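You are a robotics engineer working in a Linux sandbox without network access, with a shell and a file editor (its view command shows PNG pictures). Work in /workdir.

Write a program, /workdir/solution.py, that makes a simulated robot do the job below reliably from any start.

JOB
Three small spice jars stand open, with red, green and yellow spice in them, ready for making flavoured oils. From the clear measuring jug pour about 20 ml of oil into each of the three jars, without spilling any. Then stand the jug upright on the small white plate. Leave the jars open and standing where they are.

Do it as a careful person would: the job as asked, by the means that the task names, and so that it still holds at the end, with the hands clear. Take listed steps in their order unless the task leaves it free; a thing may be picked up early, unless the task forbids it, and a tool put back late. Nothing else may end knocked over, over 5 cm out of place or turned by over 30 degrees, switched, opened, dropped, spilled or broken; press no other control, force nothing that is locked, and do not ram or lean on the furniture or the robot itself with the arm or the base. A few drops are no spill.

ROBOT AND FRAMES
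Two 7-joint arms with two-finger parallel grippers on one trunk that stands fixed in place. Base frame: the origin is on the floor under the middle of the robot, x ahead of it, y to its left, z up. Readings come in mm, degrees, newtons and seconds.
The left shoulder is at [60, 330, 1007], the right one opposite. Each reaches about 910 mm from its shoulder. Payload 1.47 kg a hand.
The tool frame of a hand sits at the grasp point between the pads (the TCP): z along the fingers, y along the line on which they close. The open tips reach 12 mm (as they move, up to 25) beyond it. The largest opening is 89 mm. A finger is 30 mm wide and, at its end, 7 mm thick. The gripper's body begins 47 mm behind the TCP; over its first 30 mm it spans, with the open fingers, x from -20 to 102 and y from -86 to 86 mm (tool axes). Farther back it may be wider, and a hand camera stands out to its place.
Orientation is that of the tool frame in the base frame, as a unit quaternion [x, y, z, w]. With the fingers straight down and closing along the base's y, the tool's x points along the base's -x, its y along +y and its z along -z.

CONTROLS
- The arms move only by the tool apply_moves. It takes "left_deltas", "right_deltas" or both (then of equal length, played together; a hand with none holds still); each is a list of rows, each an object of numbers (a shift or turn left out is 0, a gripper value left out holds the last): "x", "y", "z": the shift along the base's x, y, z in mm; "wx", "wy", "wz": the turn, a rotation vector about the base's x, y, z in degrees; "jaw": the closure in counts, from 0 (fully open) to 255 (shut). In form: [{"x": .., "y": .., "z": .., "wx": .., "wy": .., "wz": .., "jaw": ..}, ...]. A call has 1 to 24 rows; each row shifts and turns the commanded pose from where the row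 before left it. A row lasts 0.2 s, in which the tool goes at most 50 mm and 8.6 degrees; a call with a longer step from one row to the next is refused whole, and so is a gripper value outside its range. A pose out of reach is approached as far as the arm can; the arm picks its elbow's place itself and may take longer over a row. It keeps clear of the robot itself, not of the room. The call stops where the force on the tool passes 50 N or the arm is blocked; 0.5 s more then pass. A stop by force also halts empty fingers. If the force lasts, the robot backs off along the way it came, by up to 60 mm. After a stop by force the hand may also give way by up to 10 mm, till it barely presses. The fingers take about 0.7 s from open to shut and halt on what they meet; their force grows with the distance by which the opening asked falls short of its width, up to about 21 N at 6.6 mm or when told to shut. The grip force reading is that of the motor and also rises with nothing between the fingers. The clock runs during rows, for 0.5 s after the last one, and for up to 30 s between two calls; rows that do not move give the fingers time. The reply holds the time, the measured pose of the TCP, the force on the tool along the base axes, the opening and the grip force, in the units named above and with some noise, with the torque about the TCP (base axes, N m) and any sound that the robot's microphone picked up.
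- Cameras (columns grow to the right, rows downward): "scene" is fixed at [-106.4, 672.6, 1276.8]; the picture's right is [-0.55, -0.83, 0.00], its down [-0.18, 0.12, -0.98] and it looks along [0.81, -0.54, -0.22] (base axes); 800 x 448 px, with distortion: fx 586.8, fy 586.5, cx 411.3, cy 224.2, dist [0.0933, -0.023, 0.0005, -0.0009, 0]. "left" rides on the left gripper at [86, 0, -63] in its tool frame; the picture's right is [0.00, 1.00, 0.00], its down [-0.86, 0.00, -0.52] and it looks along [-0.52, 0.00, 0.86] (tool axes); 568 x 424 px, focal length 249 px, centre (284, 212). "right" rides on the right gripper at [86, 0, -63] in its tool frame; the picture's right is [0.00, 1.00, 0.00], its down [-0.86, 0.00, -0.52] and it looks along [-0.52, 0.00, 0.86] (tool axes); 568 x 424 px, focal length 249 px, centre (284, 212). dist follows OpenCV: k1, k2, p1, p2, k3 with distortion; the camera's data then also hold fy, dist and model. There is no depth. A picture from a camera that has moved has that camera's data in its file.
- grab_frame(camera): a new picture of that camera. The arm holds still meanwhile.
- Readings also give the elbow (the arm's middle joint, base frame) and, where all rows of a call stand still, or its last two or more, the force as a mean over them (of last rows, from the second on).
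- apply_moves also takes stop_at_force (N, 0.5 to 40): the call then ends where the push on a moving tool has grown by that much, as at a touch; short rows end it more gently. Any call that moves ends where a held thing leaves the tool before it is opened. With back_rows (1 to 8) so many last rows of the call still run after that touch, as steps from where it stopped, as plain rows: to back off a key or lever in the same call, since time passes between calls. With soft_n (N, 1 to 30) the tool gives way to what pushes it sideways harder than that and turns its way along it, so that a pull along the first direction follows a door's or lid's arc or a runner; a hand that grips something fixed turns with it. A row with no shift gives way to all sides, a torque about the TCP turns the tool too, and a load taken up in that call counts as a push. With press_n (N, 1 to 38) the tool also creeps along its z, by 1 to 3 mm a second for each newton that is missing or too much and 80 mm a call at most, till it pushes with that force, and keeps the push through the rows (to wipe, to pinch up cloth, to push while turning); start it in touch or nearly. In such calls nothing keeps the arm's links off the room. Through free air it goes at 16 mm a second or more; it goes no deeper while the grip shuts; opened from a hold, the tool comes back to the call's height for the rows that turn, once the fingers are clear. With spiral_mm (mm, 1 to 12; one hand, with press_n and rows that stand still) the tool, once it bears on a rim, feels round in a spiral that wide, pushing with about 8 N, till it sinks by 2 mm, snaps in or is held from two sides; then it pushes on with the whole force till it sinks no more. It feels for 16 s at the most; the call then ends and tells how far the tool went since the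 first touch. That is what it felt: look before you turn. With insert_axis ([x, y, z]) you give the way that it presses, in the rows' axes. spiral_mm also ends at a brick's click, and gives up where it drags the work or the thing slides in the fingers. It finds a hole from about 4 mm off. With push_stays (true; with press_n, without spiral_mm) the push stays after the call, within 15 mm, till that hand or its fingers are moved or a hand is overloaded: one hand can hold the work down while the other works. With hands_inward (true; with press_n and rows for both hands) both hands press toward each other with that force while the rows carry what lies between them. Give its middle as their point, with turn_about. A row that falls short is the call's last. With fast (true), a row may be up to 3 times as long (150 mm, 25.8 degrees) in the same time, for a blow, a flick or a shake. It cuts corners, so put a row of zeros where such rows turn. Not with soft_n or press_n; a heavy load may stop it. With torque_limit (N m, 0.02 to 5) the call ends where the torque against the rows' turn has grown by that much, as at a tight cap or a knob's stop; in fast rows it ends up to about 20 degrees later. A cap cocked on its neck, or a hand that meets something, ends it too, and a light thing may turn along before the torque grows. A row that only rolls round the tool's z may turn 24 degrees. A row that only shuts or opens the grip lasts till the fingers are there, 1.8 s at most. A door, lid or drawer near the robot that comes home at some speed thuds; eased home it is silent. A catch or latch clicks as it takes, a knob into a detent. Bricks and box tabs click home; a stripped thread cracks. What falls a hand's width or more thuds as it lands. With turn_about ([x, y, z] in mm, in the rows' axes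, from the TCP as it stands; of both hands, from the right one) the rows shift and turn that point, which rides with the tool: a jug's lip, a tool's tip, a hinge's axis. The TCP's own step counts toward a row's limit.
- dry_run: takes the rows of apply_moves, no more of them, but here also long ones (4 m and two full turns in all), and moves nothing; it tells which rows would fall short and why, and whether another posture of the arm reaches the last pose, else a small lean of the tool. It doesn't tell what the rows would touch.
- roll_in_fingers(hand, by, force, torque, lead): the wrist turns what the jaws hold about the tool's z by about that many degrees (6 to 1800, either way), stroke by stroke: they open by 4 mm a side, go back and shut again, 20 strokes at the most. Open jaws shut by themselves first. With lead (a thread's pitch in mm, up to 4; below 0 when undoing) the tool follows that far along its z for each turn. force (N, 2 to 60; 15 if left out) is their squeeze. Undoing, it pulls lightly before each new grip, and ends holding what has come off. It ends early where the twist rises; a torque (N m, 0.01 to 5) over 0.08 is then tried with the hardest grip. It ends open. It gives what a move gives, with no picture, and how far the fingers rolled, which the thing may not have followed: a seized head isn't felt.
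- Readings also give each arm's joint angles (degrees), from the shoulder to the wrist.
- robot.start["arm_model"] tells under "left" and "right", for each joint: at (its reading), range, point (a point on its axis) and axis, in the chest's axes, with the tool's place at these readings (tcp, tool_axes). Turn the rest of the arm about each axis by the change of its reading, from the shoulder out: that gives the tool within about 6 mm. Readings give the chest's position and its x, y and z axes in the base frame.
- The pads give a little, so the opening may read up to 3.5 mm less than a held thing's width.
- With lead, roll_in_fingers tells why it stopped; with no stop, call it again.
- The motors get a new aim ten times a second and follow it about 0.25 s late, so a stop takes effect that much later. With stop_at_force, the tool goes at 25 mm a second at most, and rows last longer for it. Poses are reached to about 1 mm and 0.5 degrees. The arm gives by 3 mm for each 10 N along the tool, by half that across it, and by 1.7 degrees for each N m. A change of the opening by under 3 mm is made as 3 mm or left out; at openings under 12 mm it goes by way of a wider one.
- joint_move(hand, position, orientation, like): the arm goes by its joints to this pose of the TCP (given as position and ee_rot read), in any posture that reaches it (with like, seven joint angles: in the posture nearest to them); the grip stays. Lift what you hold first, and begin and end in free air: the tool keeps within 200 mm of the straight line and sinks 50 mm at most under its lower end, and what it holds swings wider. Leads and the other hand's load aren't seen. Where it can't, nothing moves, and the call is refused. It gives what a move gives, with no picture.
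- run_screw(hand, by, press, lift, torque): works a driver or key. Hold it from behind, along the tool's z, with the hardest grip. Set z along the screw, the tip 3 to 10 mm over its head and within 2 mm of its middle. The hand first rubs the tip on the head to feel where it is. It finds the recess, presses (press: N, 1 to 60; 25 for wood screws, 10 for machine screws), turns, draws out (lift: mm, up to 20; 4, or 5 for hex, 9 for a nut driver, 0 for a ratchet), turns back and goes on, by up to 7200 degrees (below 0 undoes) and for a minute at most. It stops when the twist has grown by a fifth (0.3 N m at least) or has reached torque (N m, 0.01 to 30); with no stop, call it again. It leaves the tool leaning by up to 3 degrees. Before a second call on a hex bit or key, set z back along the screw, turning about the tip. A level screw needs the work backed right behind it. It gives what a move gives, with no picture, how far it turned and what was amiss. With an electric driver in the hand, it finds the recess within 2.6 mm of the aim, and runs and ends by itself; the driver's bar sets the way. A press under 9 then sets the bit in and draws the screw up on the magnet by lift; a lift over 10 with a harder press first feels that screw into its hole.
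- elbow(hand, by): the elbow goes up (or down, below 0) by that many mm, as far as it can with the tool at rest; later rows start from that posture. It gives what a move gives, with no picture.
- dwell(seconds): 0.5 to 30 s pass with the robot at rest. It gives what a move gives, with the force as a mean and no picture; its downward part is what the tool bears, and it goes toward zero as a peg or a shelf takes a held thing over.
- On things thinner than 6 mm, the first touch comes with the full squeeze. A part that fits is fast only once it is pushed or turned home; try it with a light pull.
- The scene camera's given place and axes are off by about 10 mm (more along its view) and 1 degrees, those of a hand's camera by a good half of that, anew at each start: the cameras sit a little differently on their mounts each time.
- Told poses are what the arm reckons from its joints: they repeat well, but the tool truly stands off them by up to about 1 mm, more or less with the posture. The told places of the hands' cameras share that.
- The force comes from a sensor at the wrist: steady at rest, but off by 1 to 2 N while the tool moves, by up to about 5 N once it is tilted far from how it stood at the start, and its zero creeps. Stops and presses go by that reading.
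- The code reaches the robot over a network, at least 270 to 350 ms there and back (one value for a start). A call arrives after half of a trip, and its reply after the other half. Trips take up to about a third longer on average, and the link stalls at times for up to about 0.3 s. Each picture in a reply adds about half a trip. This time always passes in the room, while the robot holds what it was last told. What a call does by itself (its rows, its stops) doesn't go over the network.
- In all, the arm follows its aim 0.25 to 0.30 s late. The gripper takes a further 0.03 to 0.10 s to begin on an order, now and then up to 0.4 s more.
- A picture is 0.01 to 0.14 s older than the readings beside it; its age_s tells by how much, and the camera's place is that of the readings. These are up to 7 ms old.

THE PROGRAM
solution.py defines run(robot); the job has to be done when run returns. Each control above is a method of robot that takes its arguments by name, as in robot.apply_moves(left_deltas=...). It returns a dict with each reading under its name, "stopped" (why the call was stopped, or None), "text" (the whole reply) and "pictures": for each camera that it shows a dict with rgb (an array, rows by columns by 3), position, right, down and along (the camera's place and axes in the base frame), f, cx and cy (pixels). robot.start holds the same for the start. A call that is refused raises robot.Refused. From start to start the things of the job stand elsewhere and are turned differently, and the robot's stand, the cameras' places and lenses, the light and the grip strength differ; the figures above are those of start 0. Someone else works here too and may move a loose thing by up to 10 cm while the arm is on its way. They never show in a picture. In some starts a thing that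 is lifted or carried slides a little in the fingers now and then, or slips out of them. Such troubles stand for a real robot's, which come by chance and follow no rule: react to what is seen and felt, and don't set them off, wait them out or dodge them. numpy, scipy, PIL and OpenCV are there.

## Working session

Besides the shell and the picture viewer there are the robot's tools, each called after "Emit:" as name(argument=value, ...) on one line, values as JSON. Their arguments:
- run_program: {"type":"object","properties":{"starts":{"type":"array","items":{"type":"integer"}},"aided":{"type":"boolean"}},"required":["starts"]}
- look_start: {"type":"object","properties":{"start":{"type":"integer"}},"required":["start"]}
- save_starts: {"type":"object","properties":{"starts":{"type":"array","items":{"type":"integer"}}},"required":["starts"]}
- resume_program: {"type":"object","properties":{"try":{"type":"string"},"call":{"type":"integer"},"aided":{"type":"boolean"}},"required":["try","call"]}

Start 0 reads:
time: 0.0
left_position: [347.6, 180.6, 1270.6]
left_ee_rot: [0.0, 1.0, 0.0, 0.0]
left_force: [0.0, 0.0, 0.0]
left_torque: [0.0, 0.0, 0.0]
left_grip_width: 88.8
left_finger_force: 0.1
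left_joint angles: [69.8, -19.3, -28.2, 80.8, -10.0, 115.9, -141.5]
left_elbow: [64.9, 388.0, 1299.0]
right_position: [327.4, -330.9, 1270.0]
right_ee_rot: [-0.001, 1.0, 0.0, -0.001]
right_force: [0.0, 0.0, 0.0]
right_torque: [0.0, 0.0, 0.0]
right_grip_width: 88.8
right_finger_force: 0.0
right_joint angles: [82.1, -41.8, -33.2, 86.2, -27.2, 127.3, -141.3]
right_elbow: [65.9, -495.0, 1255.1]
chest position: [-0.1, -0.0, 1007.0]
chest axes: [[1.0, 0.0, 0.0], [0.0, 1.0, 0.0], [0.0, 0.0, 1.0]]
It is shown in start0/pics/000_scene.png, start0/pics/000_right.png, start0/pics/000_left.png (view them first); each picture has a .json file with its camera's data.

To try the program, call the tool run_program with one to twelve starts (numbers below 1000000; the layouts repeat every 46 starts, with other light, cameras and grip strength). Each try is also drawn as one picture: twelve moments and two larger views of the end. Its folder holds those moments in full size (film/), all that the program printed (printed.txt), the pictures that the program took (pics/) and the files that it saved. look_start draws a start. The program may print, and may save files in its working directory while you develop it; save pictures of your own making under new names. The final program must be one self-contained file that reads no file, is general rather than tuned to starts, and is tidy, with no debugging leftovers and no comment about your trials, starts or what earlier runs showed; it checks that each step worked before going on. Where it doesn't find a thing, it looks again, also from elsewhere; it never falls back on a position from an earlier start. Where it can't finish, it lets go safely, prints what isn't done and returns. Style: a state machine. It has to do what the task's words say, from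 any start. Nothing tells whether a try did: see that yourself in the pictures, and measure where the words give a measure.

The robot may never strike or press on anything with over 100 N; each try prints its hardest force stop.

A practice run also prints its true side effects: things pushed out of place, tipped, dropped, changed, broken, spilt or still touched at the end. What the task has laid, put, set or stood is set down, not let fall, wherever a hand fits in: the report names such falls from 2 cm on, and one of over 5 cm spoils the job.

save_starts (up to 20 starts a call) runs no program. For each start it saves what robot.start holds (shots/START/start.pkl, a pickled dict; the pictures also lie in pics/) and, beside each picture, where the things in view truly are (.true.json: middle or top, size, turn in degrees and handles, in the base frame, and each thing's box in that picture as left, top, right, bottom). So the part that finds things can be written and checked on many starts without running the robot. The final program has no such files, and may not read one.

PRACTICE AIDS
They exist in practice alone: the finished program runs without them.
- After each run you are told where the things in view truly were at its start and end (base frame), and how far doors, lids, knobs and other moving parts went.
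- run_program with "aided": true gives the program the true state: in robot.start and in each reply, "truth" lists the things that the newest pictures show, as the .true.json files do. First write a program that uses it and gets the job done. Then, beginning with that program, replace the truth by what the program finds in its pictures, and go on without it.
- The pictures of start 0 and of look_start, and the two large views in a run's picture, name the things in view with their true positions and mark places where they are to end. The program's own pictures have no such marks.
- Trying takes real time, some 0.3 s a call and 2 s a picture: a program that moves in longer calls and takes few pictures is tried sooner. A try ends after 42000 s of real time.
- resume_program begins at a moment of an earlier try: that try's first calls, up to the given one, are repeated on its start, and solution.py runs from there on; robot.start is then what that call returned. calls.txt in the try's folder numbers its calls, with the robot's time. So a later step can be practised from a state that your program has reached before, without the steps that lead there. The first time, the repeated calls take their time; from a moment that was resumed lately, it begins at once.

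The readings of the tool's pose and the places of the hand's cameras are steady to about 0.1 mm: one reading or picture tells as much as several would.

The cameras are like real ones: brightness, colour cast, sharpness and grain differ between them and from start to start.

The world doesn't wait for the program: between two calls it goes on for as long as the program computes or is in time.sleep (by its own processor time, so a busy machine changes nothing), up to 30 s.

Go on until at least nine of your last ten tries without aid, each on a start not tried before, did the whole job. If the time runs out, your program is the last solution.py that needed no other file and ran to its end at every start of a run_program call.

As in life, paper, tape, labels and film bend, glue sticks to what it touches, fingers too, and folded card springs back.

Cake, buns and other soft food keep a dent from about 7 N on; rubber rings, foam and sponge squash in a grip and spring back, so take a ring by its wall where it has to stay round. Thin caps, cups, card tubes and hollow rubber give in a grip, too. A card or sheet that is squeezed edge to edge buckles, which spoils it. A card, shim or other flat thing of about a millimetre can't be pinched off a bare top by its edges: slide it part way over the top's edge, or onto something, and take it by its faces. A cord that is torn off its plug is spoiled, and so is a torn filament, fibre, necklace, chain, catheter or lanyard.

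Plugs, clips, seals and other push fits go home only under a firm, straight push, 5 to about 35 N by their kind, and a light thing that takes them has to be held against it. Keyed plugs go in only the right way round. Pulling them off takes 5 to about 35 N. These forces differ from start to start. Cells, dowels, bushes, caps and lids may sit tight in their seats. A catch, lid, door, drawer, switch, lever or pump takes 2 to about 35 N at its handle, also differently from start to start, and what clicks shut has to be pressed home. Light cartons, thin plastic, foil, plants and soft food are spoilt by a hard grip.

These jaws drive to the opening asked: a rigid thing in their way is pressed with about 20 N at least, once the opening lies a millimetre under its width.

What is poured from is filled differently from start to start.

```bash
cd /workdir; ls -laR . | head -50; cat start0/pics/*.json; nproc; free -g; python3 -c "import cv2, scipy, numpy; print(cv2.__version__, scipy.__version__, numpy.__version__)"; pip list 2>/dev/null
```

```text
.:
total 16
drwxr-xr-x  4 agent agent 4096 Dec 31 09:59 .
drwxr-xr-x 22 root  root  4096 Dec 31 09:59 ..
drwxr-xr-x  2 agent agent 4096 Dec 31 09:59 pics
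drwxr-xr-x  3 agent agent 4096 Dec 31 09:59 start0

./pics:
total 8
drwxr-xr-x 2 agent agent 4096 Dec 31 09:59 .
drwxr-xr-x 4 agent agent 4096 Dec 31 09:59 ..

./start0:
total 12
drwxr-xr-x 3 agent agent 4096 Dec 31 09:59 .
drwxr-xr-x 4 agent agent 4096 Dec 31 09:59 ..
drwxr-xr-x 2 agent agent 4096 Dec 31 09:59 pics

./start0/pics:
total 1184
drwxr-xr-x 2 agent agent   4096 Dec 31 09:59 .
drwxr-xr-x 3 agent agent   4096 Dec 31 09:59 ..
-rw-r--r-- 1 agent agent    191 Jan  1  1970 000_left.json
-rw-r--r-- 1 agent agent 409191 Jan  1  1970 000_left.png
-rw-r--r-- 1 agent agent    194 Jan  1  1970 000_right.json
-rw-r--r-- 1 agent agent 332747 Jan  1  1970 000_right.png
-rw-r--r-- 1 agent agent    275 Jan  1  1970 000_scene.json
-rw-r--r-- 1 agent agent 442955 Jan  1  1970 000_scene.png
{"position": [261.4, 181.0, 1333.2], "right": [0.0006, 1.0, 0.001], "down": [0.8554, -0.001, 0.5178], "along": [0.5178, 0.0006, -0.8554], "f": 248.9, "cx": 284.0, "cy": 212.0, "age_s": 0.019}{"position": [240.4, -330.6, 1333.1], "right": [-0.0007, 1.0, 0.0024], "down": [0.8565, -0.0007, 0.5162], "along": [0.5162, 0.0024, -0.8565], "f": 248.9, "cx": 284.0, "cy": 212.0, "age_s": 0.03}{"position": [-106.4, 672.6, 1276.8], "right": [-0.553, -0.8332, 0.0], "down": [-0.1844, 0.1224, -0.9752], "along": [0.8125, -0.5393, -0.2213], "f": 586.8, "cx": 411.3, "cy": 224.2, "fy": 586.5, "dist": [0.0933, -0.023, 0.0005, -0.0009, 0], "model": "radial", "age_s": 0.039}2
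               total        used        free      shared  buff/cache   available
Mem:               3           0           3           0           0           3
Swap:              0           0           0
4.12.0 1.16.1 2.3.5
```

View /workdir/start0/pics/000_scene.png

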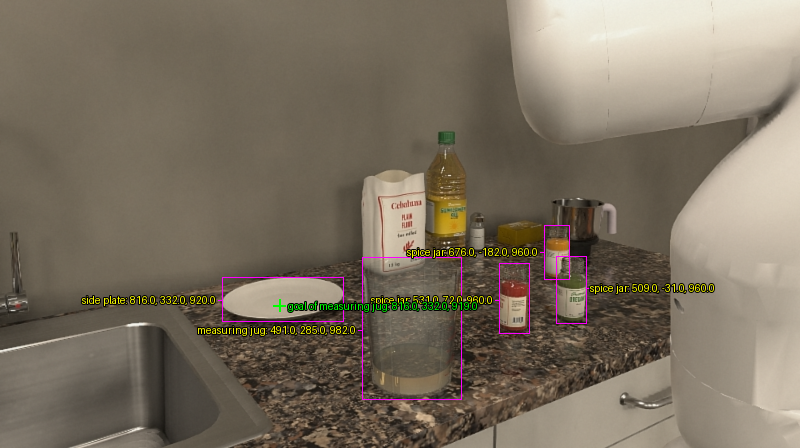

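View /workdir/start0/pics/000_right.png

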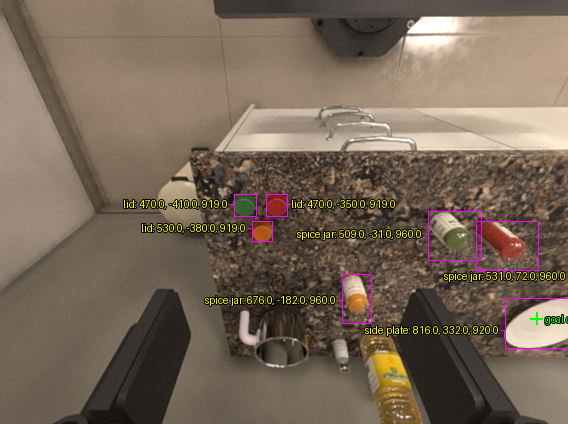

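View /workdir/start0/pics/000_left.png

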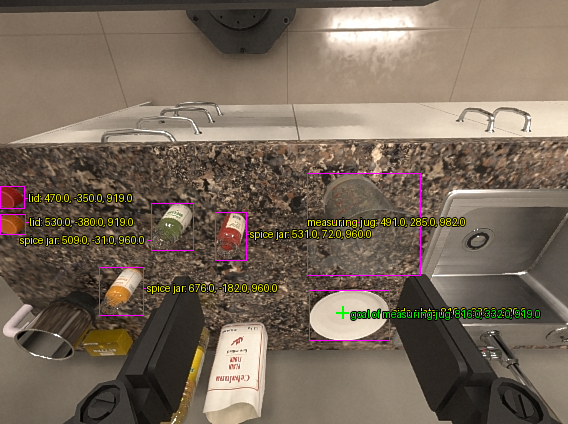

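Emit:
save_starts(starts=[0,1,2,3,4,5,6,7,8,9,10,11,12,13,14,15,16,17,18,19])

```text
shots/0: start.pkl, pics/000_scene.true.json, pics/000_right.true.json, pics/000_left.true.json
shots/1: start.pkl, pics/000_scene.true.json, pics/000_right.true.json, pics/000_left.true.json
shots/2: start.pkl, pics/000_scene.true.json, pics/000_right.true.json, pics/000_left.true.json
shots/3: start.pkl, pics/000_scene.true.json, pics/000_right.true.json, pics/000_left.true.json
shots/4: start.pkl, pics/000_scene.true.json, pics/000_right.true.json, pics/000_left.true.json
shots/5: start.pkl, pics/000_scene.true.json, pics/000_right.true.json, pics/000_left.true.json
shots/6: start.pkl, pics/000_scene.true.json, pics/000_right.true.json, pics/000_left.true.json
shots/7: start.pkl, pics/000_scene.true.json, pics/000_right.true.json, pics/000_left.true.json
shots/8: start.pkl, pics/000_scene.true.json, pics/000_right.true.json, pics/000_left.true.json
shots/9: start.pkl, pics/000_scene.true.json, pics/000_right.true.json, pics/000_left.true.json
shots/10: start.pkl, pics/000_scene.true.json, pics/000_right.true.json, pics/000_left.true.json
shots/11: start.pkl, pics/000_scene.true.json, pics/000_right.true.json, pics/000_left.true.json
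shots/12: start.pkl, pics/000_scene.true.json, pics/000_right.true.json, pics/000_left.true.json
shots/13: start.pkl, pics/000_scene.true.json, pics/000_right.true.json, pics/000_left.true.json
shots/14: start.pkl, pics/000_scene.true.json, pics/000_right.true.json, pics/000_left.true.json
shots/15: start.pkl, pics/000_scene.true.json, pics/000_right.true.json, pics/000_left.true.json
shots/16: start.pkl, pics/000_scene.true.json, pics/000_right.true.json, pics/000_left.true.json
shots/17: start.pkl, pics/000_scene.true.json, pics/000_right.true.json, pics/000_left.true.json
shots/18: start.pkl, pics/000_scene.true.json, pics/000_right.true.json, pics/000_left.true.json
shots/19: start.pkl, pics/000_scene.true.json, pics/000_right.true.json, pics/000_left.true.json
```

```bash
cd /workdir; ls -R shots/0; cat shots/0/pics/*.true.json; python3 -c "
import pickle
d=pickle.load(open('shots/0/start.pkl','rb'))
for k,v in d.items():
    if k=='pictures':
        for c,p in v.items(): print(c,{kk:(vv.shape if hasattr(vv,'shape') else vv) for kk,vv in p.items()})
    else: print(k,':',v)
"
```

```text
shots/0:
pics
start.pkl

shots/0/pics:
000_left.json
000_left.png
000_left.true.json
000_right.json
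000_right.png
000_right.true.json
000_scene.json
000_scene.png
000_scene.true.json
{"time_s": 0.0, "things": [{"name": "measuring jug", "centre": [491.0, 285.0, 982.0], "size": [173.0, 120.0, 145.0], "yaw": -51.0, "tilt": 0, "foot_top_z": [910.0, 1055.0], "handles": [[541.0, 222.0, 990.0]], "box": [307, 173, 420, 275]}, {"name": "spice jar", "centre": [531.0, 72.0, 960.0], "size": [43.0, 43.0, 100.0], "yaw": 152.0, "tilt": 0, "foot_top_z": [910.0, 1010.0], "box": [215, 212, 246, 260]}, {"name": "spice jar", "centre": [509.0, -31.0, 960.0], "size": [43.0, 43.0, 100.0], "yaw": -105.0, "tilt": 0, "foot_top_z": [910.0, 1010.0], "box": [151, 203, 193, 250]}, {"name": "spice jar", "centre": [676.0, -182.0, 960.0], "size": [43.0, 43.0, 100.0], "yaw": -81.0, "tilt": 0, "foot_top_z": [910.0, 1010.0], "box": [99, 267, 143, 315]}, {"name": "side plate", "centre": [816.0, 332.0, 920.0], "size": [200.0, 197.0, 20.0], "yaw": 37.0, "tilt": 0, "foot_top_z": [910.0, 930.0], "box": [309, 290, 389, 340]}, {"name": "lid", "centre": [470.0, -350.0, 919.0], "size": [39.0, 39.0, 18.0], "yaw": -90.0, "tilt": 0, "foot_top_z": [910.0, 928.0], "box": [0, 186, 24, 208]}, {"name": "lid", "centre": [470.0, -410.0, 919.0], "size": [39.0, 39.0, 18.0], "yaw": -90.0, "tilt": 0, "foot_top_z": [910.0, 928.0]}, {"name": "lid", "centre": [530.0, -380.0, 919.0], "size": [39.0, 39.0, 18.0], "yaw": -90.0, "tilt": 0, "foot_top_z": [910.0, 928.0], "box": [0, 214, 25, 234]}]}{"time_s": 0.0, "things": [{"name": "measuring jug", "centre": [491.0, 285.0, 982.0], "size": [173.0, 120.0, 145.0], "yaw": -51.0, "tilt": 0, "foot_top_z": [910.0, 1055.0], "handles": [[541.0, 222.0, 990.0]]}, {"name": "spice jar", "centre": [531.0, 72.0, 960.0], "size": [43.0, 43.0, 100.0], "yaw": 152.0, "tilt": 0, "foot_top_z": [910.0, 1010.0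], "box": [476, 221, 538, 270]}, {"name": "spice jar", "centre": [509.0, -31.0, 960.0], "size": [43.0, 43.0, 100.0], "yaw": -105.0, "tilt": 0, "foot_top_z": [910.0, 1010.0], "box": [428, 211, 481, 260]}, {"name": "spice jar", "centre": [676.0, -182.0, 960.0], "size": [43.0, 43.0, 100.0], "yaw": -81.0, "tilt": 0, "foot_top_z": [910.0, 1010.0], "box": [342, 274, 371, 323]}, {"name": "side plate", "centre": [816.0, 332.0, 920.0], "size": [200.0, 197.0, 20.0], "yaw": 37.0, "tilt": 0, "foot_top_z": [910.0, 930.0], "box": [505, 298, 568, 348]}, {"name": "lid", "centre": [470.0, -350.0, 919.0], "size": [39.0, 39.0, 18.0], "yaw": -90.0, "tilt": 0, "foot_top_z": [910.0, 928.0], "box": [266, 194, 287, 216]}, {"name": "lid", "centre": [470.0, -410.0, 919.0], "size": [39.0, 39.0, 18.0], "yaw": -90.0, "tilt": 0, "foot_top_z": [910.0, 928.0], "box": [234, 194, 256, 216]}, {"name": "lid", "centre": [530.0, -380.0, 919.0], "size": [39.0, 39.0, 18.0], "yaw": -90.0, "tilt": 0, "foot_top_z": [910.0, 928.0], "box": [252, 221, 272, 241]}]}{"time_s": 0.0, "things": [{"name": "measuring jug", "centre": [491.0, 285.0, 982.0], "size": [173.0, 120.0, 145.0], "yaw": -51.0, "tilt": 0, "foot_top_z": [910.0, 1055.0], "handles": [[541.0, 222.0, 990.0]], "box": [362, 257, 461, 399]}, {"name": "spice jar", "centre": [531.0, 72.0, 960.0], "size": [43.0, 43.0, 100.0], "yaw": 152.0, "tilt": 0, "foot_top_z": [910.0, 1010.0], "box": [499, 263, 529, 333]}, {"name": "spice jar", "centre": [509.0, -31.0, 960.0], "size": [43.0, 43.0, 100.0], "yaw": -105.0, "tilt": 0, "foot_top_z": [910.0, 1010.0], "box": [556, 256, 586, 323]}, {"name": "spice jar", "centre": [676.0, -182.0, 960.0], "size": [43.0, 43.0, 100.0], "yaw": -81.0, "tilt": 0, "foot_top_z": [910.0, 1010.0], "box": [544, 225, 569, 279]}, {"name": "side plate",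 "centre": [816.0, 332.0, 920.0], "size": [200.0, 197.0, 20.0], "yaw": 37.0, "tilt": 0, "foot_top_z": [910.0, 930.0], "box": [222, 277, 343, 321]}, {"name": "lid", "centre": [470.0, -350.0, 919.0], "size": [39.0, 39.0, 18.0], "yaw": -90.0, "tilt": 0, "foot_top_z": [910.0, 928.0]}, {"name": "lid", "centre": [470.0, -410.0, 919.0], "size": [39.0, 39.0, 18.0], "yaw": -90.0, "tilt": 0, "foot_top_z": [910.0, 928.0]}, {"name": "lid", "centre": [530.0, -380.0, 919.0], "size": [39.0, 39.0, 18.0], "yaw": -90.0, "tilt": 0, "foot_top_z": [910.0, 928.0]}]}stopped : None
text : time: 0.0
left_position: [347.6, 180.6, 1270.6]
left_ee_rot: [0.0, 1.0, 0.0, 0.0]
left_force: [0.0, 0.0, 0.0]
left_torque: [0.0, 0.0, 0.0]
left_grip_width: 88.8
left_finger_force: 0.1
left_joint angles: [69.8, -19.3, -28.2, 80.8, -10.0, 115.9, -141.5]
left_elbow: [64.9, 388.0, 1299.0]
right_position: [327.4, -330.9, 1270.0]
right_ee_rot: [-0.001, 1.0, 0.0, -0.001]
right_force: [0.0, 0.0, 0.0]
right_torque: [0.0, 0.0, 0.0]
right_grip_width: 88.8
right_finger_force: 0.0
right_joint angles: [82.1, -41.8, -33.2, 86.2, -27.2, 127.3, -141.3]
right_elbow: [65.9, -495.0, 1255.1]
chest position: [-0.1, -0.0, 1007.0]
chest axes: [[1.0, 0.0, 0.0], [0.0, 1.0, 0.0], [0.0, 0.0, 1.0]]
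time : 0.0
left_position : [347.6, 180.6, 1270.6]
left_ee_rot : [0.0, 1.0, 0.0, 0.0]
left_force : [0.0, 0.0, 0.0]
left_torque : [0.0, 0.0, 0.0]
left_grip_width : 88.8
left_finger_force : 0.1
left_joint angles : [69.8, -19.3, -28.2, 80.8, -10.0, 115.9, -141.5]
left_elbow : [64.9, 388.0, 1299.0]
right_position : [327.4, -330.9, 1270.0]
right_ee_rot : [-0.001, 1.0, 0.0, -0.001]
right_force : [0.0, 0.0, 0.0]
right_torque : [0.0, 0.0, 0.0]
right_grip_width : 88.8
right_finger_force : 0.0
right_joint angles : [82.1, -41.8, -33.2, 86.2, -27.2, 127.3, -141.3]
right_elbow : [65.9, -495.0, 1255.1]
chest position : [-0.1, -0.0, 1007.0]
chest axes : [[1.0, 0.0, 0.0], [0.0, 1.0, 0.0], [0.0, 0.0, 1.0]]
scene {'position': (3,), 'right': (3,), 'down': (3,), 'along': (3,), 'f': 586.8, 'cx': 411.3, 'cy': 224.2, 'fy': 586.5, 'dist': (5,), 'model': 'radial', 'age_s': 0.039, 'rgb': (448, 800, 3)}
right {'position': (3,), 'right': (3,), 'down': (3,), 'along': (3,), 'f': 248.9, 'cx': 284.0, 'cy': 212.0, 'age_s': 0.03, 'rgb': (424, 568, 3)}
left {'position': (3,), 'right': (3,), 'down': (3,), 'along': (3,), 'f': 248.9, 'cx': 284.0, 'cy': 212.0, 'age_s': 0.019, 'rgb': (424, 568, 3)}
arm_model : {'left': {'at': [69.77, -19.29, -28.19, 80.84, -10.0, 115.94, -141.48], 'range': [[-175.0, 175.0], [-116.0, 118.0], [-175.0, 175.0], [-3.0, 181.0], [-175.0, 175.0], [-95.0, 178.0], [-175.0, 175.0]], 'point': [[60.0, 330.0, 0.0], [60.0, 330.0, 0.0], [26.5, 420.8, 276.6], [64.9, 388.4, 291.8], [288.1, 227.9, 510.4], [288.1, 227.9, 510.4], [347.6, 180.6, 413.4]], 'axis': [[0.0, 0.0, -1.0], [0.9383, 0.3457, 0.0], [0.1142, -0.3099, -0.9439], [0.6728, 0.7231, -0.156], [-0.7034, 0.56, -0.4377], [0.6228, 0.7824, 0.0002], [-0.0004, 0.0001, 1.0]], 'slides': [False, False, False, False, False, False, False], 'tcp':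 [347.6, 180.6, 263.6], 'tool_axes': [[-1.0, 0.0, -0.0004], [0.0, 1.0, -0.0001], [0.0004, -0.0001, -1.0]]}, 'right': {'at': [82.07, -41.81, -33.22, 86.21, -27.21, 127.32, -141.31], 'range': [[-175.0, 175.0], [-116.0, 118.0], [-175.0, 175.0], [-3.0, 181.0], [-175.0, 175.0], [-95.0, 178.0], [-175.0, 175.0]], 'point': [[60.0, -330.0, 0.0], [60.0, -330.0, 0.0], [33.1, -523.5, 218.4], [66.1, -495.0, 247.7], [268.5, -378.6, 509.9], [268.5, -378.6, 509.9], [327.6, -330.9, 412.9]], 'axis': [[0.0, 0.0, 1.0], [-0.9904, 0.1379, 0.0], [-0.0919, -0.6603, 0.7454], [-0.7723, 0.5198, 0.3652], [0.6212, 0.4972, 0.6058], [-0.6258, 0.7799, 0.0016], [-0.0015, 0.0009, -1.0]], 'slides': [False, False, False, False, False, False, False], 'tcp': [327.4, -330.8, 263.1], 'tool_axes': [[-1.0, -0.001, 0.0015], [-0.001, 1.0, 0.0009], [-0.0015, 0.0009, -1.0]]}}
```

Emit:
save_starts(starts=[20,21,22,23,24,25,26,27,28,29,30,31,32,33,34,35,36,37,38,39])

```text
shots/20: start.pkl, pics/000_scene.true.json, pics/000_right.true.json, pics/000_left.true.json
shots/21: start.pkl, pics/000_scene.true.json, pics/000_right.true.json, pics/000_left.true.json
shots/22: start.pkl, pics/000_scene.true.json, pics/000_right.true.json, pics/000_left.true.json
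shots/23: start.pkl, pics/000_scene.true.json, pics/000_right.true.json, pics/000_left.true.json
shots/24: start.pkl, pics/000_scene.true.json, pics/000_right.true.json, pics/000_left.true.json
shots/25: start.pkl, pics/000_scene.true.json, pics/000_right.true.json, pics/000_left.true.json
shots/26: start.pkl, pics/000_scene.true.json, pics/000_right.true.json, pics/000_left.true.json
shots/27: start.pkl, pics/000_scene.true.json, pics/000_right.true.json, pics/000_left.true.json
shots/28: start.pkl, pics/000_scene.true.json, pics/000_right.true.json, pics/000_left.true.json
start 29: the simulator could not run this start; take another
shots/30: start.pkl, pics/000_scene.true.json, pics/000_right.true.json, pics/000_left.true.json
shots/31: start.pkl, pics/000_scene.true.json, pics/000_right.true.json, pics/000_left.true.json
shots/32: start.pkl, pics/000_scene.true.json, pics/000_right.true.json, pics/000_left.true.json
shots/33: start.pkl, pics/000_scene.true.json, pics/000_right.true.json, pics/000_left.true.json
shots/34: start.pkl, pics/000_scene.true.json, pics/000_right.true.json, pics/000_left.true.json
shots/35: start.pkl, pics/000_scene.true.json, pics/000_right.true.json, pics/000_left.true.json
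start 36: the simulator could not run this start; take another
shots/37: start.pkl, pics/000_scene.true.json, pics/000_right.true.json, pics/000_left.true.json
shots/38: start.pkl, pics/000_scene.true.json, pics/000_right.true.json, pics/000_left.true.json
shots/39: start.pkl, pics/000_scene.true.json, pics/000_right.true.json, pics/000_left.true.json
```

Emit:
save_starts(starts=[40,41,42,43,44,45,46,47,48,49,50,51,52,53,54,55,56,57,58,59])

```text
shots/40: start.pkl, pics/000_scene.true.json, pics/000_right.true.json, pics/000_left.true.json
shots/41: start.pkl, pics/000_scene.true.json, pics/000_right.true.json, pics/000_left.true.json
shots/42: start.pkl, pics/000_scene.true.json, pics/000_right.true.json, pics/000_left.true.json
shots/43: start.pkl, pics/000_scene.true.json, pics/000_right.true.json, pics/000_left.true.json
shots/44: start.pkl, pics/000_scene.true.json, pics/000_right.true.json, pics/000_left.true.json
shots/45: start.pkl, pics/000_scene.true.json, pics/000_right.true.json, pics/000_left.true.json
shots/46: start.pkl, pics/000_scene.true.json, pics/000_right.true.json, pics/000_left.true.json
shots/47: start.pkl, pics/000_scene.true.json, pics/000_right.true.json, pics/000_left.true.json
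shots/48: start.pkl, pics/000_scene.true.json, pics/000_right.true.json, pics/000_left.true.json
shots/49: start.pkl, pics/000_scene.true.json, pics/000_right.true.json, pics/000_left.true.json
shots/50: start.pkl, pics/000_scene.true.json, pics/000_right.true.json, pics/000_left.true.json
shots/51: start.pkl, pics/000_scene.true.json, pics/000_right.true.json, pics/000_left.true.json
shots/52: start.pkl, pics/000_scene.true.json, pics/000_right.true.json, pics/000_left.true.json
shots/53: start.pkl, pics/000_scene.true.json, pics/000_right.true.json, pics/000_left.true.json
shots/54: start.pkl, pics/000_scene.true.json, pics/000_right.true.json, pics/000_left.true.json
shots/55: start.pkl, pics/000_scene.true.json, pics/000_right.true.json, pics/000_left.true.json
shots/56: start.pkl, pics/000_scene.true.json, pics/000_right.true.json, pics/000_left.true.json
shots/57: start.pkl, pics/000_scene.true.json, pics/000_right.true.json, pics/000_left.true.json
shots/58: start.pkl, pics/000_scene.true.json, pics/000_right.true.json, pics/000_left.true.json
shots/59: start.pkl, pics/000_scene.true.json, pics/000_right.true.json, pics/000_left.true.json
```

```bash
cd /workdir; cat > summ.py <<'E'
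import json,pickle,sys,glob,numpy as np
for s in range(60):
    try: d=pickle.load(open(f'shots/{s}/start.pkl','rb'))
    except: continue
    t=json.load(open(f'shots/{s}/pics/000_scene.true.json'))['things']
    o=f'{s:2d} '
    for x in t:
        n=x['name']
        if n=='lid': continue
        c=x['centre']
        o+=f"{n[:9] if 'jar' not in n else 'j'}({c[0]:.0f},{c[1]:.0f})"
        if 'jug' in n: o+=f"{x['size']} yaw{x['yaw']} z{x['foot_top_z']} h{x['handles']} "
        if 'plate' in n: o+=f"{x['size']}"
    print(o, set(tuple(x['size']) for x in t if 'jar' in x['name']), [x['centre'][:2] for x in t if x['name']=='lid'][:1])
E
python3 summ.py; python3 -c "
import pickle
for s in range(0,60,3):
    d=pickle.load(open(f'shots/{s}/start.pkl','rb'))
    p=d['pictures']
    print(s,d['left_position'],d['right_position'],d['chest position'],p['scene']['position'],p['scene']['along'],p['scene']['f'],p['left']['f'],p['left']['rgb'].shape,p['scene']['rgb'].shape, p['left'].get('dist'))
"
```

```text
 0 measuring(491,285)[173.0, 120.0, 145.0] yaw-51.0 z[910.0, 1055.0] h[[541.0, 222.0, 990.0]] j(531,72)j(509,-31)j(676,-182)side plat(816,332)[200.0, 197.0, 20.0] {(43.0, 43.0, 100.0)} [[470.0, -350.0]]
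 1 measuring(433,241)[173.0, 120.0, 145.0] yaw-35.0 z[910.0, 1055.0] h[[499.0, 195.0, 990.0]] j(596,-99)j(378,61)j(670,-216)side plat(850,288)[200.0, 197.0, 20.0] {(43.0, 43.0, 100.0)} [[420.0, -400.0]]
 2 measuring(493,220)[173.0, 120.0, 145.0] yaw-71.0 z[910.0, 1055.0] h[[519.0, 144.0, 990.0]] j(498,77)j(644,-173)j(688,-57)side plat(729,249)[200.0, 197.0, 20.0] {(43.0, 43.0, 100.0)} [[420.0, -400.0]]
 3 measuring(462,349)[173.0, 120.0, 145.0] yaw-2.0 z[910.0, 1055.0] h[[542.0, 346.0, 990.0]] j(766,32)j(495,209)j(678,-144)side plat(899,370)[200.0, 197.0, 20.0] {(43.0, 43.0, 100.0)} [[470.0, -350.0]]
 4 measuring(468,340)[173.0, 120.0, 145.0] yaw152.0 z[910.0, 1055.0] h[[397.0, 377.0, 990.0]] j(601,86)j(733,147)j(716,-72)side plat(768,311)[200.0, 197.0, 20.0]j(762,-267) {(43.0, 43.0, 100.0), (156.0, 111.0, 118.0)} [[470.0, -400.0]]
 5 measuring(584,393)[173.0, 120.0, 145.0] yaw2.0 z[910.0, 1055.0] h[[664.0, 396.0, 990.0]] j(391,318)j(756,94)j(632,90)side plat(816,386)[200.0, 197.0, 20.0] {(43.0, 43.0, 100.0)} []
 6 measuring(594,271)[173.0, 120.0, 145.0] yaw-118.0 z[910.0, 1055.0] h[[556.0, 200.0, 990.0]] j(441,169)j(587,-133)j(667,-255)side plat(835,181)[200.0, 197.0, 20.0] {(43.0, 43.0, 100.0)} [[470.0, -400.0]]
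 7 measuring(559,371)[173.0, 120.0, 145.0] yaw115.0 z[910.0, 1055.0] h[[525.0, 444.0, 990.0]] j(490,171)j(664,57)j(773,-42)side plat(821,362)[200.0, 197.0, 20.0] {(43.0, 43.0, 100.0)} []
 8 measuring(385,21)[173.0, 120.0, 145.0] yaw-89.0 z[910.0, 1055.0] h[[386.0, -59.0, 990.0]] j(413,-168)j(597,49)j(367,-312)side plat(695,253)[200.0, 197.0, 20.0] {(43.0, 43.0, 100.0)} []
 9 measuring(560,386)[173.0, 120.0, 145.0] yaw138.0 z[910.0, 1055.0] h[[500.0, 439.0, 990.0]] j(558,155)j(417,64)j(487,-129)side plat(811,378)[200.0, 197.0, 20.0] {(43.0, 43.0, 100.0)} []
10 measuring(556,386)[173.0, 120.0, 145.0] yaw-41.0 z[910.0, 1055.0] h[[617.0, 334.0, 990.0]] j(656,231)j(514,-232)j(675,-144)side plat(842,293)[200.0, 197.0, 20.0] {(43.0, 43.0, 100.0)} [[470.0, -350.0]]
11 measuring(525,346)[173.0, 120.0, 145.0] yaw-141.0 z[910.0, 1055.0] h[[462.0, 295.0, 990.0]] j(470,196)j(449,120)j(690,-122)side plat(795,335)[200.0, 197.0, 20.0] {(43.0, 43.0, 100.0)} []
12 measuring(487,258)[173.0, 120.0, 145.0] yaw95.0 z[910.0, 1055.0] h[[480.0, 338.0, 990.0]] j(773,-12)j(637,-55)j(476,-338)side plat(806,185)[200.0, 197.0, 20.0] {(43.0, 43.0, 100.0)} [[470.0, -400.0]]
13 measuring(635,77)[173.0, 120.0, 145.0] yaw115.0 z[910.0, 1055.0] h[[600.0, 150.0, 990.0]] j(687,-68)j(791,-49)j(512,-213)side plat(874,322)[200.0, 197.0, 20.0] {(43.0, 43.0, 100.0)} [[520.0, -400.0]]
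14 measuring(438,342)[173.0, 120.0, 145.0] yaw-92.0 z[910.0, 1055.0] h[[435.0, 262.0, 990.0]] j(517,108)j(448,-2)j(645,58)side plat(831,297)[200.0, 197.0, 20.0] {(43.0, 43.0, 100.0)} [[470.0, -400.0]]
15 measuring(481,240)[173.0, 120.0, 145.0] yaw32.0 z[910.0, 1055.0] h[[549.0, 283.0, 990.0]] j(725,-32)j(472,-218)j(685,-296)side plat(773,255)[200.0, 197.0, 20.0] {(43.0, 43.0, 100.0)} [[470.0, -450.0]]
16 measuring(417,262)[173.0, 120.0, 145.0] yaw-87.0 z[910.0, 1055.0] h[[422.0, 182.0, 990.0]] j(375,129)j(463,12)j(385,-230)side plat(757,317)[200.0, 197.0, 20.0]j(622,-401) {(43.0, 43.0, 100.0), (156.0, 111.0, 118.0)} [[420.0, -350.0]]
17 measuring(484,191)[173.0, 120.0, 145.0] yaw-42.0 z[910.0, 1055.0] h[[544.0, 138.0, 990.0]] j(514,-47)j(674,-253)j(607,-142)side plat(761,146)[200.0, 197.0, 20.0]j(716,-501) {(43.0, 43.0, 100.0), (156.0, 111.0, 118.0)} [[470.0, -450.0]]
18 measuring(522,354)[173.0, 120.0, 145.0] yaw14.0 z[910.0, 1055.0] h[[600.0, 373.0, 990.0]] j(611,182)j(405,-90)j(445,79)side plat(799,278)[200.0, 197.0, 20.0] {(43.0, 43.0, 100.0)} []
19 measuring(538,333)[173.0, 120.0, 145.0] yaw112.0 z[910.0, 1055.0] h[[508.0, 408.0, 990.0]] j(445,-15)j(509,-208)j(718,-218)side plat(759,232)[200.0, 197.0, 20.0] {(43.0, 43.0, 100.0)} [[470.0, -400.0]]
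20 measuring(502,261)[173.0, 120.0, 145.0] yaw1.0 z[910.0, 1055.0] h[[583.0, 263.0, 990.0]] j(388,101)j(655,-155)j(374,-277)side plat(631,13)[200.0, 197.0, 20.0] {(43.0, 43.0, 100.0)} [[420.0, -400.0]]
21 measuring(477,285)[173.0, 120.0, 145.0] yaw98.0 z[910.0, 1055.0] h[[466.0, 365.0, 990.0]] j(424,-170)j(664,-149)j(573,-162)side plat(779,225)[200.0, 197.0, 20.0] {(43.0, 43.0, 100.0)} [[470.0, -400.0]]
22 measuring(473,352)[173.0, 120.0, 145.0] yaw-4.0 z[910.0, 1055.0] h[[553.0, 347.0, 990.0]] j(399,182)j(467,210)j(707,-22)side plat(776,336)[200.0, 197.0, 20.0]j(762,-284) {(43.0, 43.0, 100.0), (156.0, 111.0, 118.0)} [[470.0, -400.0]]
23 measuring(454,323)[173.0, 120.0, 145.0] yaw-169.0 z[910.0, 1055.0] h[[375.0, 309.0, 990.0]] j(500,-17)j(445,-268)j(522,-264)side plat(769,248)[200.0, 197.0, 20.0]j(647,-451) {(43.0, 43.0, 100.0), (156.0, 111.0, 118.0)} [[470.0, -400.0]]
24 measuring(464,129)[173.0, 120.0, 145.0] yaw122.0 z[910.0, 1055.0] h[[422.0, 198.0, 990.0]] j(751,167)j(761,-12)j(498,-169)side plat(765,343)[200.0, 197.0, 20.0] {(43.0, 43.0, 100.0)} []
25 measuring(554,331)[173.0, 120.0, 145.0] yaw3.0 z[910.0, 1055.0] h[[634.0, 335.0, 990.0]] j(674,-13)j(516,50)j(445,-279)side plat(849,343)[200.0, 197.0, 20.0] {(43.0, 43.0, 100.0)} [[470.0, -400.0]]
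26 measuring(445,255)[173.0, 120.0, 145.0] yaw7.0 z[910.0, 1055.0] h[[525.0, 265.0, 990.0]] j(612,317)j(656,77)j(483,-102)side plat(859,303)[200.0, 197.0, 20.0] {(43.0, 43.0, 100.0)} [[470.0, -400.0]]
27 measuring(492,316)[173.0, 120.0, 145.0] yaw-90.0 z[910.0, 1055.0] h[[492.0, 236.0, 990.0]] j(428,110)j(513,107)j(578,-316)side plat(838,195)[200.0, 197.0, 20.0] {(43.0, 43.0, 100.0)} []
28 measuring(520,136)[173.0, 120.0, 145.0] yaw-47.0 z[910.0, 1055.0] h[[575.0, 78.0, 990.0]] j(839,-100)j(515,-91)j(597,-359)side plat(908,209)[200.0, 197.0, 20.0] {(43.0, 43.0, 100.0)} [[520.0, -400.0]]
30 measuring(455,358)[173.0, 120.0, 145.0] yaw151.0 z[910.0, 1055.0] h[[385.0, 398.0, 990.0]] j(451,98)j(590,-39)j(386,-9)side plat(812,273)[200.0, 197.0, 20.0] {(43.0, 43.0, 100.0)} [[420.0, -350.0]]
31 measuring(525,2)[173.0, 120.0, 145.0] yaw-6.0 z[910.0, 1055.0] h[[605.0, -7.0, 990.0]] j(449,-187)j(659,-229)j(761,-319)side plat(893,79)[200.0, 197.0, 20.0] {(43.0, 43.0, 100.0)} [[470.0, -450.0]]
32 measuring(487,254)[173.0, 120.0, 145.0] yaw74.0 z[910.0, 1055.0] h[[509.0, 332.0, 990.0]] j(688,300)j(817,-40)j(714,-52)side plat(947,244)[200.0, 197.0, 20.0] {(43.0, 43.0, 100.0)} [[520.0, -400.0]]
33 measuring(455,87)[173.0, 120.0, 145.0] yaw-40.0 z[910.0, 1055.0] h[[516.0, 35.0, 990.0]] j(537,-94)j(428,-91)j(510,-221)side plat(811,308)[200.0, 197.0, 20.0] {(43.0, 43.0, 100.0)} [[470.0, -350.0]]
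34 measuring(493,194)[173.0, 120.0, 145.0] yaw175.0 z[910.0, 1055.0] h[[413.0, 201.0, 990.0]] j(640,41)j(810,92)j(472,-214)side plat(818,252)[200.0, 197.0, 20.0] {(43.0, 43.0, 100.0)} []
35 measuring(459,233)[173.0, 120.0, 145.0] yaw82.0 z[910.0, 1055.0] h[[469.0, 313.0, 990.0]] j(602,62)j(690,48)j(656,-32)side plat(739,274)[200.0, 197.0, 20.0]j(686,-401) {(43.0, 43.0, 100.0), (156.0, 111.0, 118.0)} [[470.0, -350.0]]
37 measuring(487,203)[173.0, 120.0, 145.0] yaw-167.0 z[910.0, 1055.0] h[[408.0, 185.0, 990.0]] j(411,-62)j(710,-155)j(687,9)side plat(704,215)[200.0, 197.0, 20.0] {(43.0, 43.0, 100.0)} []
38 measuring(548,285)[173.0, 120.0, 145.0] yaw100.0 z[910.0, 1055.0] h[[534.0, 364.0, 990.0]] j(429,309)j(684,91)j(472,75)side plat(768,298)[200.0, 197.0, 20.0] {(43.0, 43.0, 100.0)} []
39 measuring(482,150)[173.0, 120.0, 145.0] yaw-70.0 z[910.0, 1055.0] h[[510.0, 75.0, 990.0]] j(638,67)j(428,10)j(436,-342)side plat(704,224)[200.0, 197.0, 20.0] {(43.0, 43.0, 100.0)} []
40 measuring(452,254)[173.0, 120.0, 145.0] yaw-31.0 z[910.0, 1055.0] h[[521.0, 212.0, 990.0]] j(653,151)j(559,-145)j(601,-325)side plat(815,300)[200.0, 197.0, 20.0] {(43.0, 43.0, 100.0)} [[470.0, -400.0]]
41 measuring(605,382)[173.0, 120.0, 145.0] yaw99.0 z[910.0, 1055.0] h[[592.0, 462.0, 990.0]] j(551,93)j(441,-143)j(730,-106)side plat(817,333)[200.0, 197.0, 20.0] {(43.0, 43.0, 100.0)} []
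42 measuring(620,336)[173.0, 120.0, 145.0] yaw-165.0 z[910.0, 1055.0] h[[543.0, 315.0, 990.0]] j(582,-22)j(621,-274)j(487,-18)side plat(706,127)[200.0, 197.0, 20.0] {(43.0, 43.0, 100.0)} [[470.0, -400.0]]
43 measuring(484,342)[173.0, 120.0, 145.0] yaw104.0 z[910.0, 1055.0] h[[465.0, 421.0, 990.0]] j(602,-37)j(407,121)j(624,-223)side plat(827,288)[200.0, 197.0, 20.0] {(43.0, 43.0, 100.0)} []
44 measuring(556,416)[173.0, 120.0, 145.0] yaw88.0 z[910.0, 1055.0] h[[558.0, 497.0, 990.0]] j(411,275)j(433,72)j(587,-124)side plat(768,353)[200.0, 197.0, 20.0] {(43.0, 43.0, 100.0)} []
45 measuring(351,117)[173.0, 120.0, 145.0] yaw10.0 z[910.0, 1055.0] h[[431.0, 131.0, 990.0]] j(517,-144)j(621,-162)j(387,-342)side plat(797,85)[200.0, 197.0, 20.0] {(43.0, 43.0, 100.0)} []
46 measuring(490,285)[173.0, 120.0, 145.0] yaw-51.0 z[910.0, 1055.0] h[[541.0, 222.0, 990.0]] j(531,72)j(509,-31)j(676,-182)side plat(816,332)[200.0, 197.0, 20.0] {(43.0, 43.0, 100.0)} [[470.0, -350.0]]
47 measuring(433,241)[173.0, 120.0, 145.0] yaw-35.0 z[910.0, 1055.0] h[[499.0, 195.0, 990.0]] j(596,-99)j(378,61)j(670,-216)side plat(850,288)[200.0, 197.0, 20.0] {(43.0, 43.0, 100.0)} [[420.0, -400.0]]
48 measuring(493,220)[173.0, 120.0, 145.0] yaw-71.0 z[910.0, 1055.0] h[[519.0, 144.0, 990.0]] j(498,77)j(644,-173)j(688,-57)side plat(729,249)[200.0, 197.0, 20.0] {(43.0, 43.0, 100.0)} [[420.0, -400.0]]
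49 measuring(462,349)[173.0, 120.0, 145.0] yaw-2.0 z[910.0, 1055.0] h[[542.0, 346.0, 990.0]] j(766,32)j(495,209)j(678,-144)side plat(899,370)[200.0, 197.0, 20.0] {(43.0, 43.0, 100.0)} [[470.0, -350.0]]
50 measuring(468,340)[173.0, 120.0, 145.0] yaw152.0 z[910.0, 1055.0] h[[397.0, 377.0, 990.0]] j(601,86)j(733,147)j(716,-72)side plat(768,311)[200.0, 197.0, 20.0] {(43.0, 43.0, 100.0)} [[470.0, -400.0]]
51 measuring(584,393)[173.0, 120.0, 145.0] yaw2.0 z[910.0, 1055.0] h[[664.0, 396.0, 990.0]] j(391,318)j(756,94)j(632,90)side plat(816,386)[200.0, 197.0, 20.0] {(43.0, 43.0, 100.0)} []
52 measuring(594,271)[173.0, 120.0, 145.0] yaw-118.0 z[910.0, 1055.0] h[[556.0, 200.0, 990.0]] j(441,169)j(587,-133)j(667,-255)side plat(835,181)[200.0, 197.0, 20.0] {(43.0, 43.0, 100.0)} [[470.0, -400.0]]
53 measuring(559,371)[173.0, 120.0, 145.0] yaw115.0 z[910.0, 1055.0] h[[525.0, 444.0, 990.0]] j(490,171)j(664,57)j(773,-42)side plat(821,362)[200.0, 197.0, 20.0] {(43.0, 43.0, 100.0)} [[470.0, -350.0]]
54 measuring(385,21)[173.0, 120.0, 145.0] yaw-89.0 z[910.0, 1055.0] h[[386.0, -59.0, 990.0]] j(413,-168)j(597,49)j(367,-312)side plat(695,253)[200.0, 197.0, 20.0] {(43.0, 43.0, 100.0)} [[420.0, -400.0]]
55 measuring(560,386)[173.0, 120.0, 145.0] yaw138.0 z[910.0, 1055.0] h[[500.0, 439.0, 990.0]] j(558,155)j(417,64)j(487,-129)side plat(811,378)[200.0, 197.0, 20.0] {(43.0, 43.0, 100.0)} []
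56 measuring(556,386)[173.0, 120.0, 145.0] yaw-41.0 z[910.0, 1055.0] h[[617.0, 334.0, 990.0]] j(656,231)j(514,-232)j(675,-144)side plat(842,293)[200.0, 197.0, 20.0] {(43.0, 43.0, 100.0)} [[470.0, -350.0]]
57 measuring(525,346)[173.0, 120.0, 145.0] yaw-141.0 z[910.0, 1055.0] h[[462.0, 295.0, 990.0]] j(470,196)j(449,120)j(690,-122)side plat(795,335)[200.0, 197.0, 20.0] {(43.0, 43.0, 100.0)} [[470.0, -350.0]]
58 measuring(487,258)[173.0, 120.0, 145.0] yaw95.0 z[910.0, 1055.0] h[[480.0, 338.0, 990.0]] j(773,-12)j(637,-55)j(476,-338)side plat(806,185)[200.0, 197.0, 20.0] {(43.0, 43.0, 100.0)} [[470.0, -400.0]]
59 measuring(635,77)[173.0, 120.0, 145.0] yaw115.0 z[910.0, 1055.0] h[[600.0, 150.0, 990.0]] j(687,-68)j(791,-49)j(512,-213)side plat(874,322)[200.0, 197.0, 20.0] {(43.0, 43.0, 100.0)} []
0 [347.6, 180.6, 1270.6] [327.4, -330.9, 1270.0] [-0.1, -0.0, 1007.0] [-106.4  672.6 1276.8] [ 0.8125 -0.5393 -0.2213] 586.8 248.9 (424, 568, 3) (448, 800, 3) None
3 [301.7, 249.6, 1287.7] [327.2, -329.7, 1288.0] [-0.1, -0.1, 1006.9] [ 847.3 1306.1 1589.6] [-0.2285 -0.8825 -0.411 ] 586.8 248.9 (424, 568, 3) (448, 800, 3) None
6 [353.9, 166.6, 1220.8] [377.9, -105.4, 1221.1] [-0.1, 0.0, 1006.9] [ 145.4 1303.  2077.2] [ 0.3114 -0.7608 -0.5694] 586.8 248.9 (424, 568, 3) (448, 800, 3) None
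9 [324.4, 219.2, 1266.9] [317.9, -41.1, 1272.4] [-0.1, -0.1, 1007.1] [ 456.1 -404.4 1886.2] [ 0.0111  0.5585 -0.8294] 527.3 248.9 (424, 568, 3) (448, 800, 3) None
12 [298.2, 117.3, 1276.2] [327.2, -329.1, 1229.7] [-0.0, 0.2, 1007.1] [ 846.9  669.3 1726.8] [-0.3695 -0.6579 -0.6562] 425.3 248.9 (424, 568, 3) (448, 800, 3) None
15 [354.9, 165.4, 1221.0] [326.7, -330.2, 1220.8] [0.2, 0.2, 1007.1] [ 753.5  789.6 2102.9] [-0.1969 -0.5713 -0.7967] 541.3 248.9 (424, 568, 3) (448, 800, 3) None
18 [262.6, 182.9, 1315.2] [320.0, -26.0, 1254.4] [0.2, -0.1, 1007.1] [ 701.5 -796.7 2017.5] [-0.2031  0.6866 -0.6981] 586.8 248.9 (424, 568, 3) (448, 800, 3) None
21 [281.0, 153.9, 1283.2] [327.0, -329.9, 1283.3] [0.3, -0.1, 1007.0] [ 119.5  983.2 1792.8] [ 0.3037 -0.7773 -0.551 ] 586.8 248.9 (424, 568, 3) (448, 800, 3) None
24 [318.2, 228.1, 1221.1] [384.6, -73.9, 1221.2] [-0.1, -0.1, 1007.2] [ 210.7  628.7 1824.3] [ 0.3325 -0.5763 -0.7465] 491.8 248.9 (424, 568, 3) (448, 800, 3) None
27 [277.2, 161.1, 1320.6] [385.0, -74.4, 1221.2] [0.2, 0.0, 1007.1] [ -11.    -9.5 1497.7] [ 0.6979 -0.0729 -0.7125] 292.0 248.9 (424, 568, 3) (448, 800, 3) None
30 [248.2, 202.7, 1301.8] [387.6, -54.0, 1243.0] [0.0, -0.0, 1006.9] [ -17.    19.9 1491.4] [ 0.6331  0.1483 -0.7597] 282.1 248.9 (424, 568, 3) (448, 800, 3) None
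33 [299.1, 115.7, 1262.8] [283.4, -149.0, 1278.6] [0.1, 0.3, 1007.0] [-166.6 -861.2 1496. ] [ 0.6324  0.7031 -0.3251] 586.8 248.9 (424, 568, 3) (448, 800, 3) NoneTraceback (most recent call last):
  File "<string>", line 4, in <module>
    d=pickle.load(open(f'shots/{s}/start.pkl','rb'))
                  ~~~~^^^^^^^^^^^^^^^^^^^^^^^^^^^^^
FileNotFoundError: [Errno 2] No such file or directory: 'shots/36/start.pkl'
```

```bash
cd /workdir; mkdir -p v; cat > mont.py <<'E'
import cv2,numpy as np,sys
def mont(ims,cols,scale=1.0):
    ims=[cv2.resize(i,None,fx=scale,fy=scale,interpolation=cv2.INTER_AREA if scale<1 else cv2.INTER_CUBIC) for i in ims]
    h=max(i.shape[0] for i in ims); w=max(i.shape[1] for i in ims)
    rows=(len(ims)+cols-1)//cols
    o=np.zeros((rows*h,cols*w,3),np.uint8)
    for k,i in enumerate(ims):
        if i.ndim==2: i=cv2.cvtColor(i,cv2.COLOR_GRAY2BGR)
        o[k//cols*h:k//cols*h+i.shape[0],k%cols*w:k%cols*w+i.shape[1]]=i
    return o
E
python3 -c "
from mont import *
import os
S=[s for s in range(1,46) if os.path.exists(f'shots/{s}')]
for cam in ['scene','left']:
  for j in range(0,len(S),12):
    ims=[]
    for s in S[j:j+12]:
        i=cv2.imread(f'shots/{s}/pics/000_{cam}.png'); cv2.putText(i,str(s),(5,25),0,1,(0,255,255),2); ims.append(i)
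    cv2.imwrite(f'v/{cam}{j//12}.png',mont(ims,3 if cam=='scene' else 4,0.8))
"
```

```text
(no output)
```

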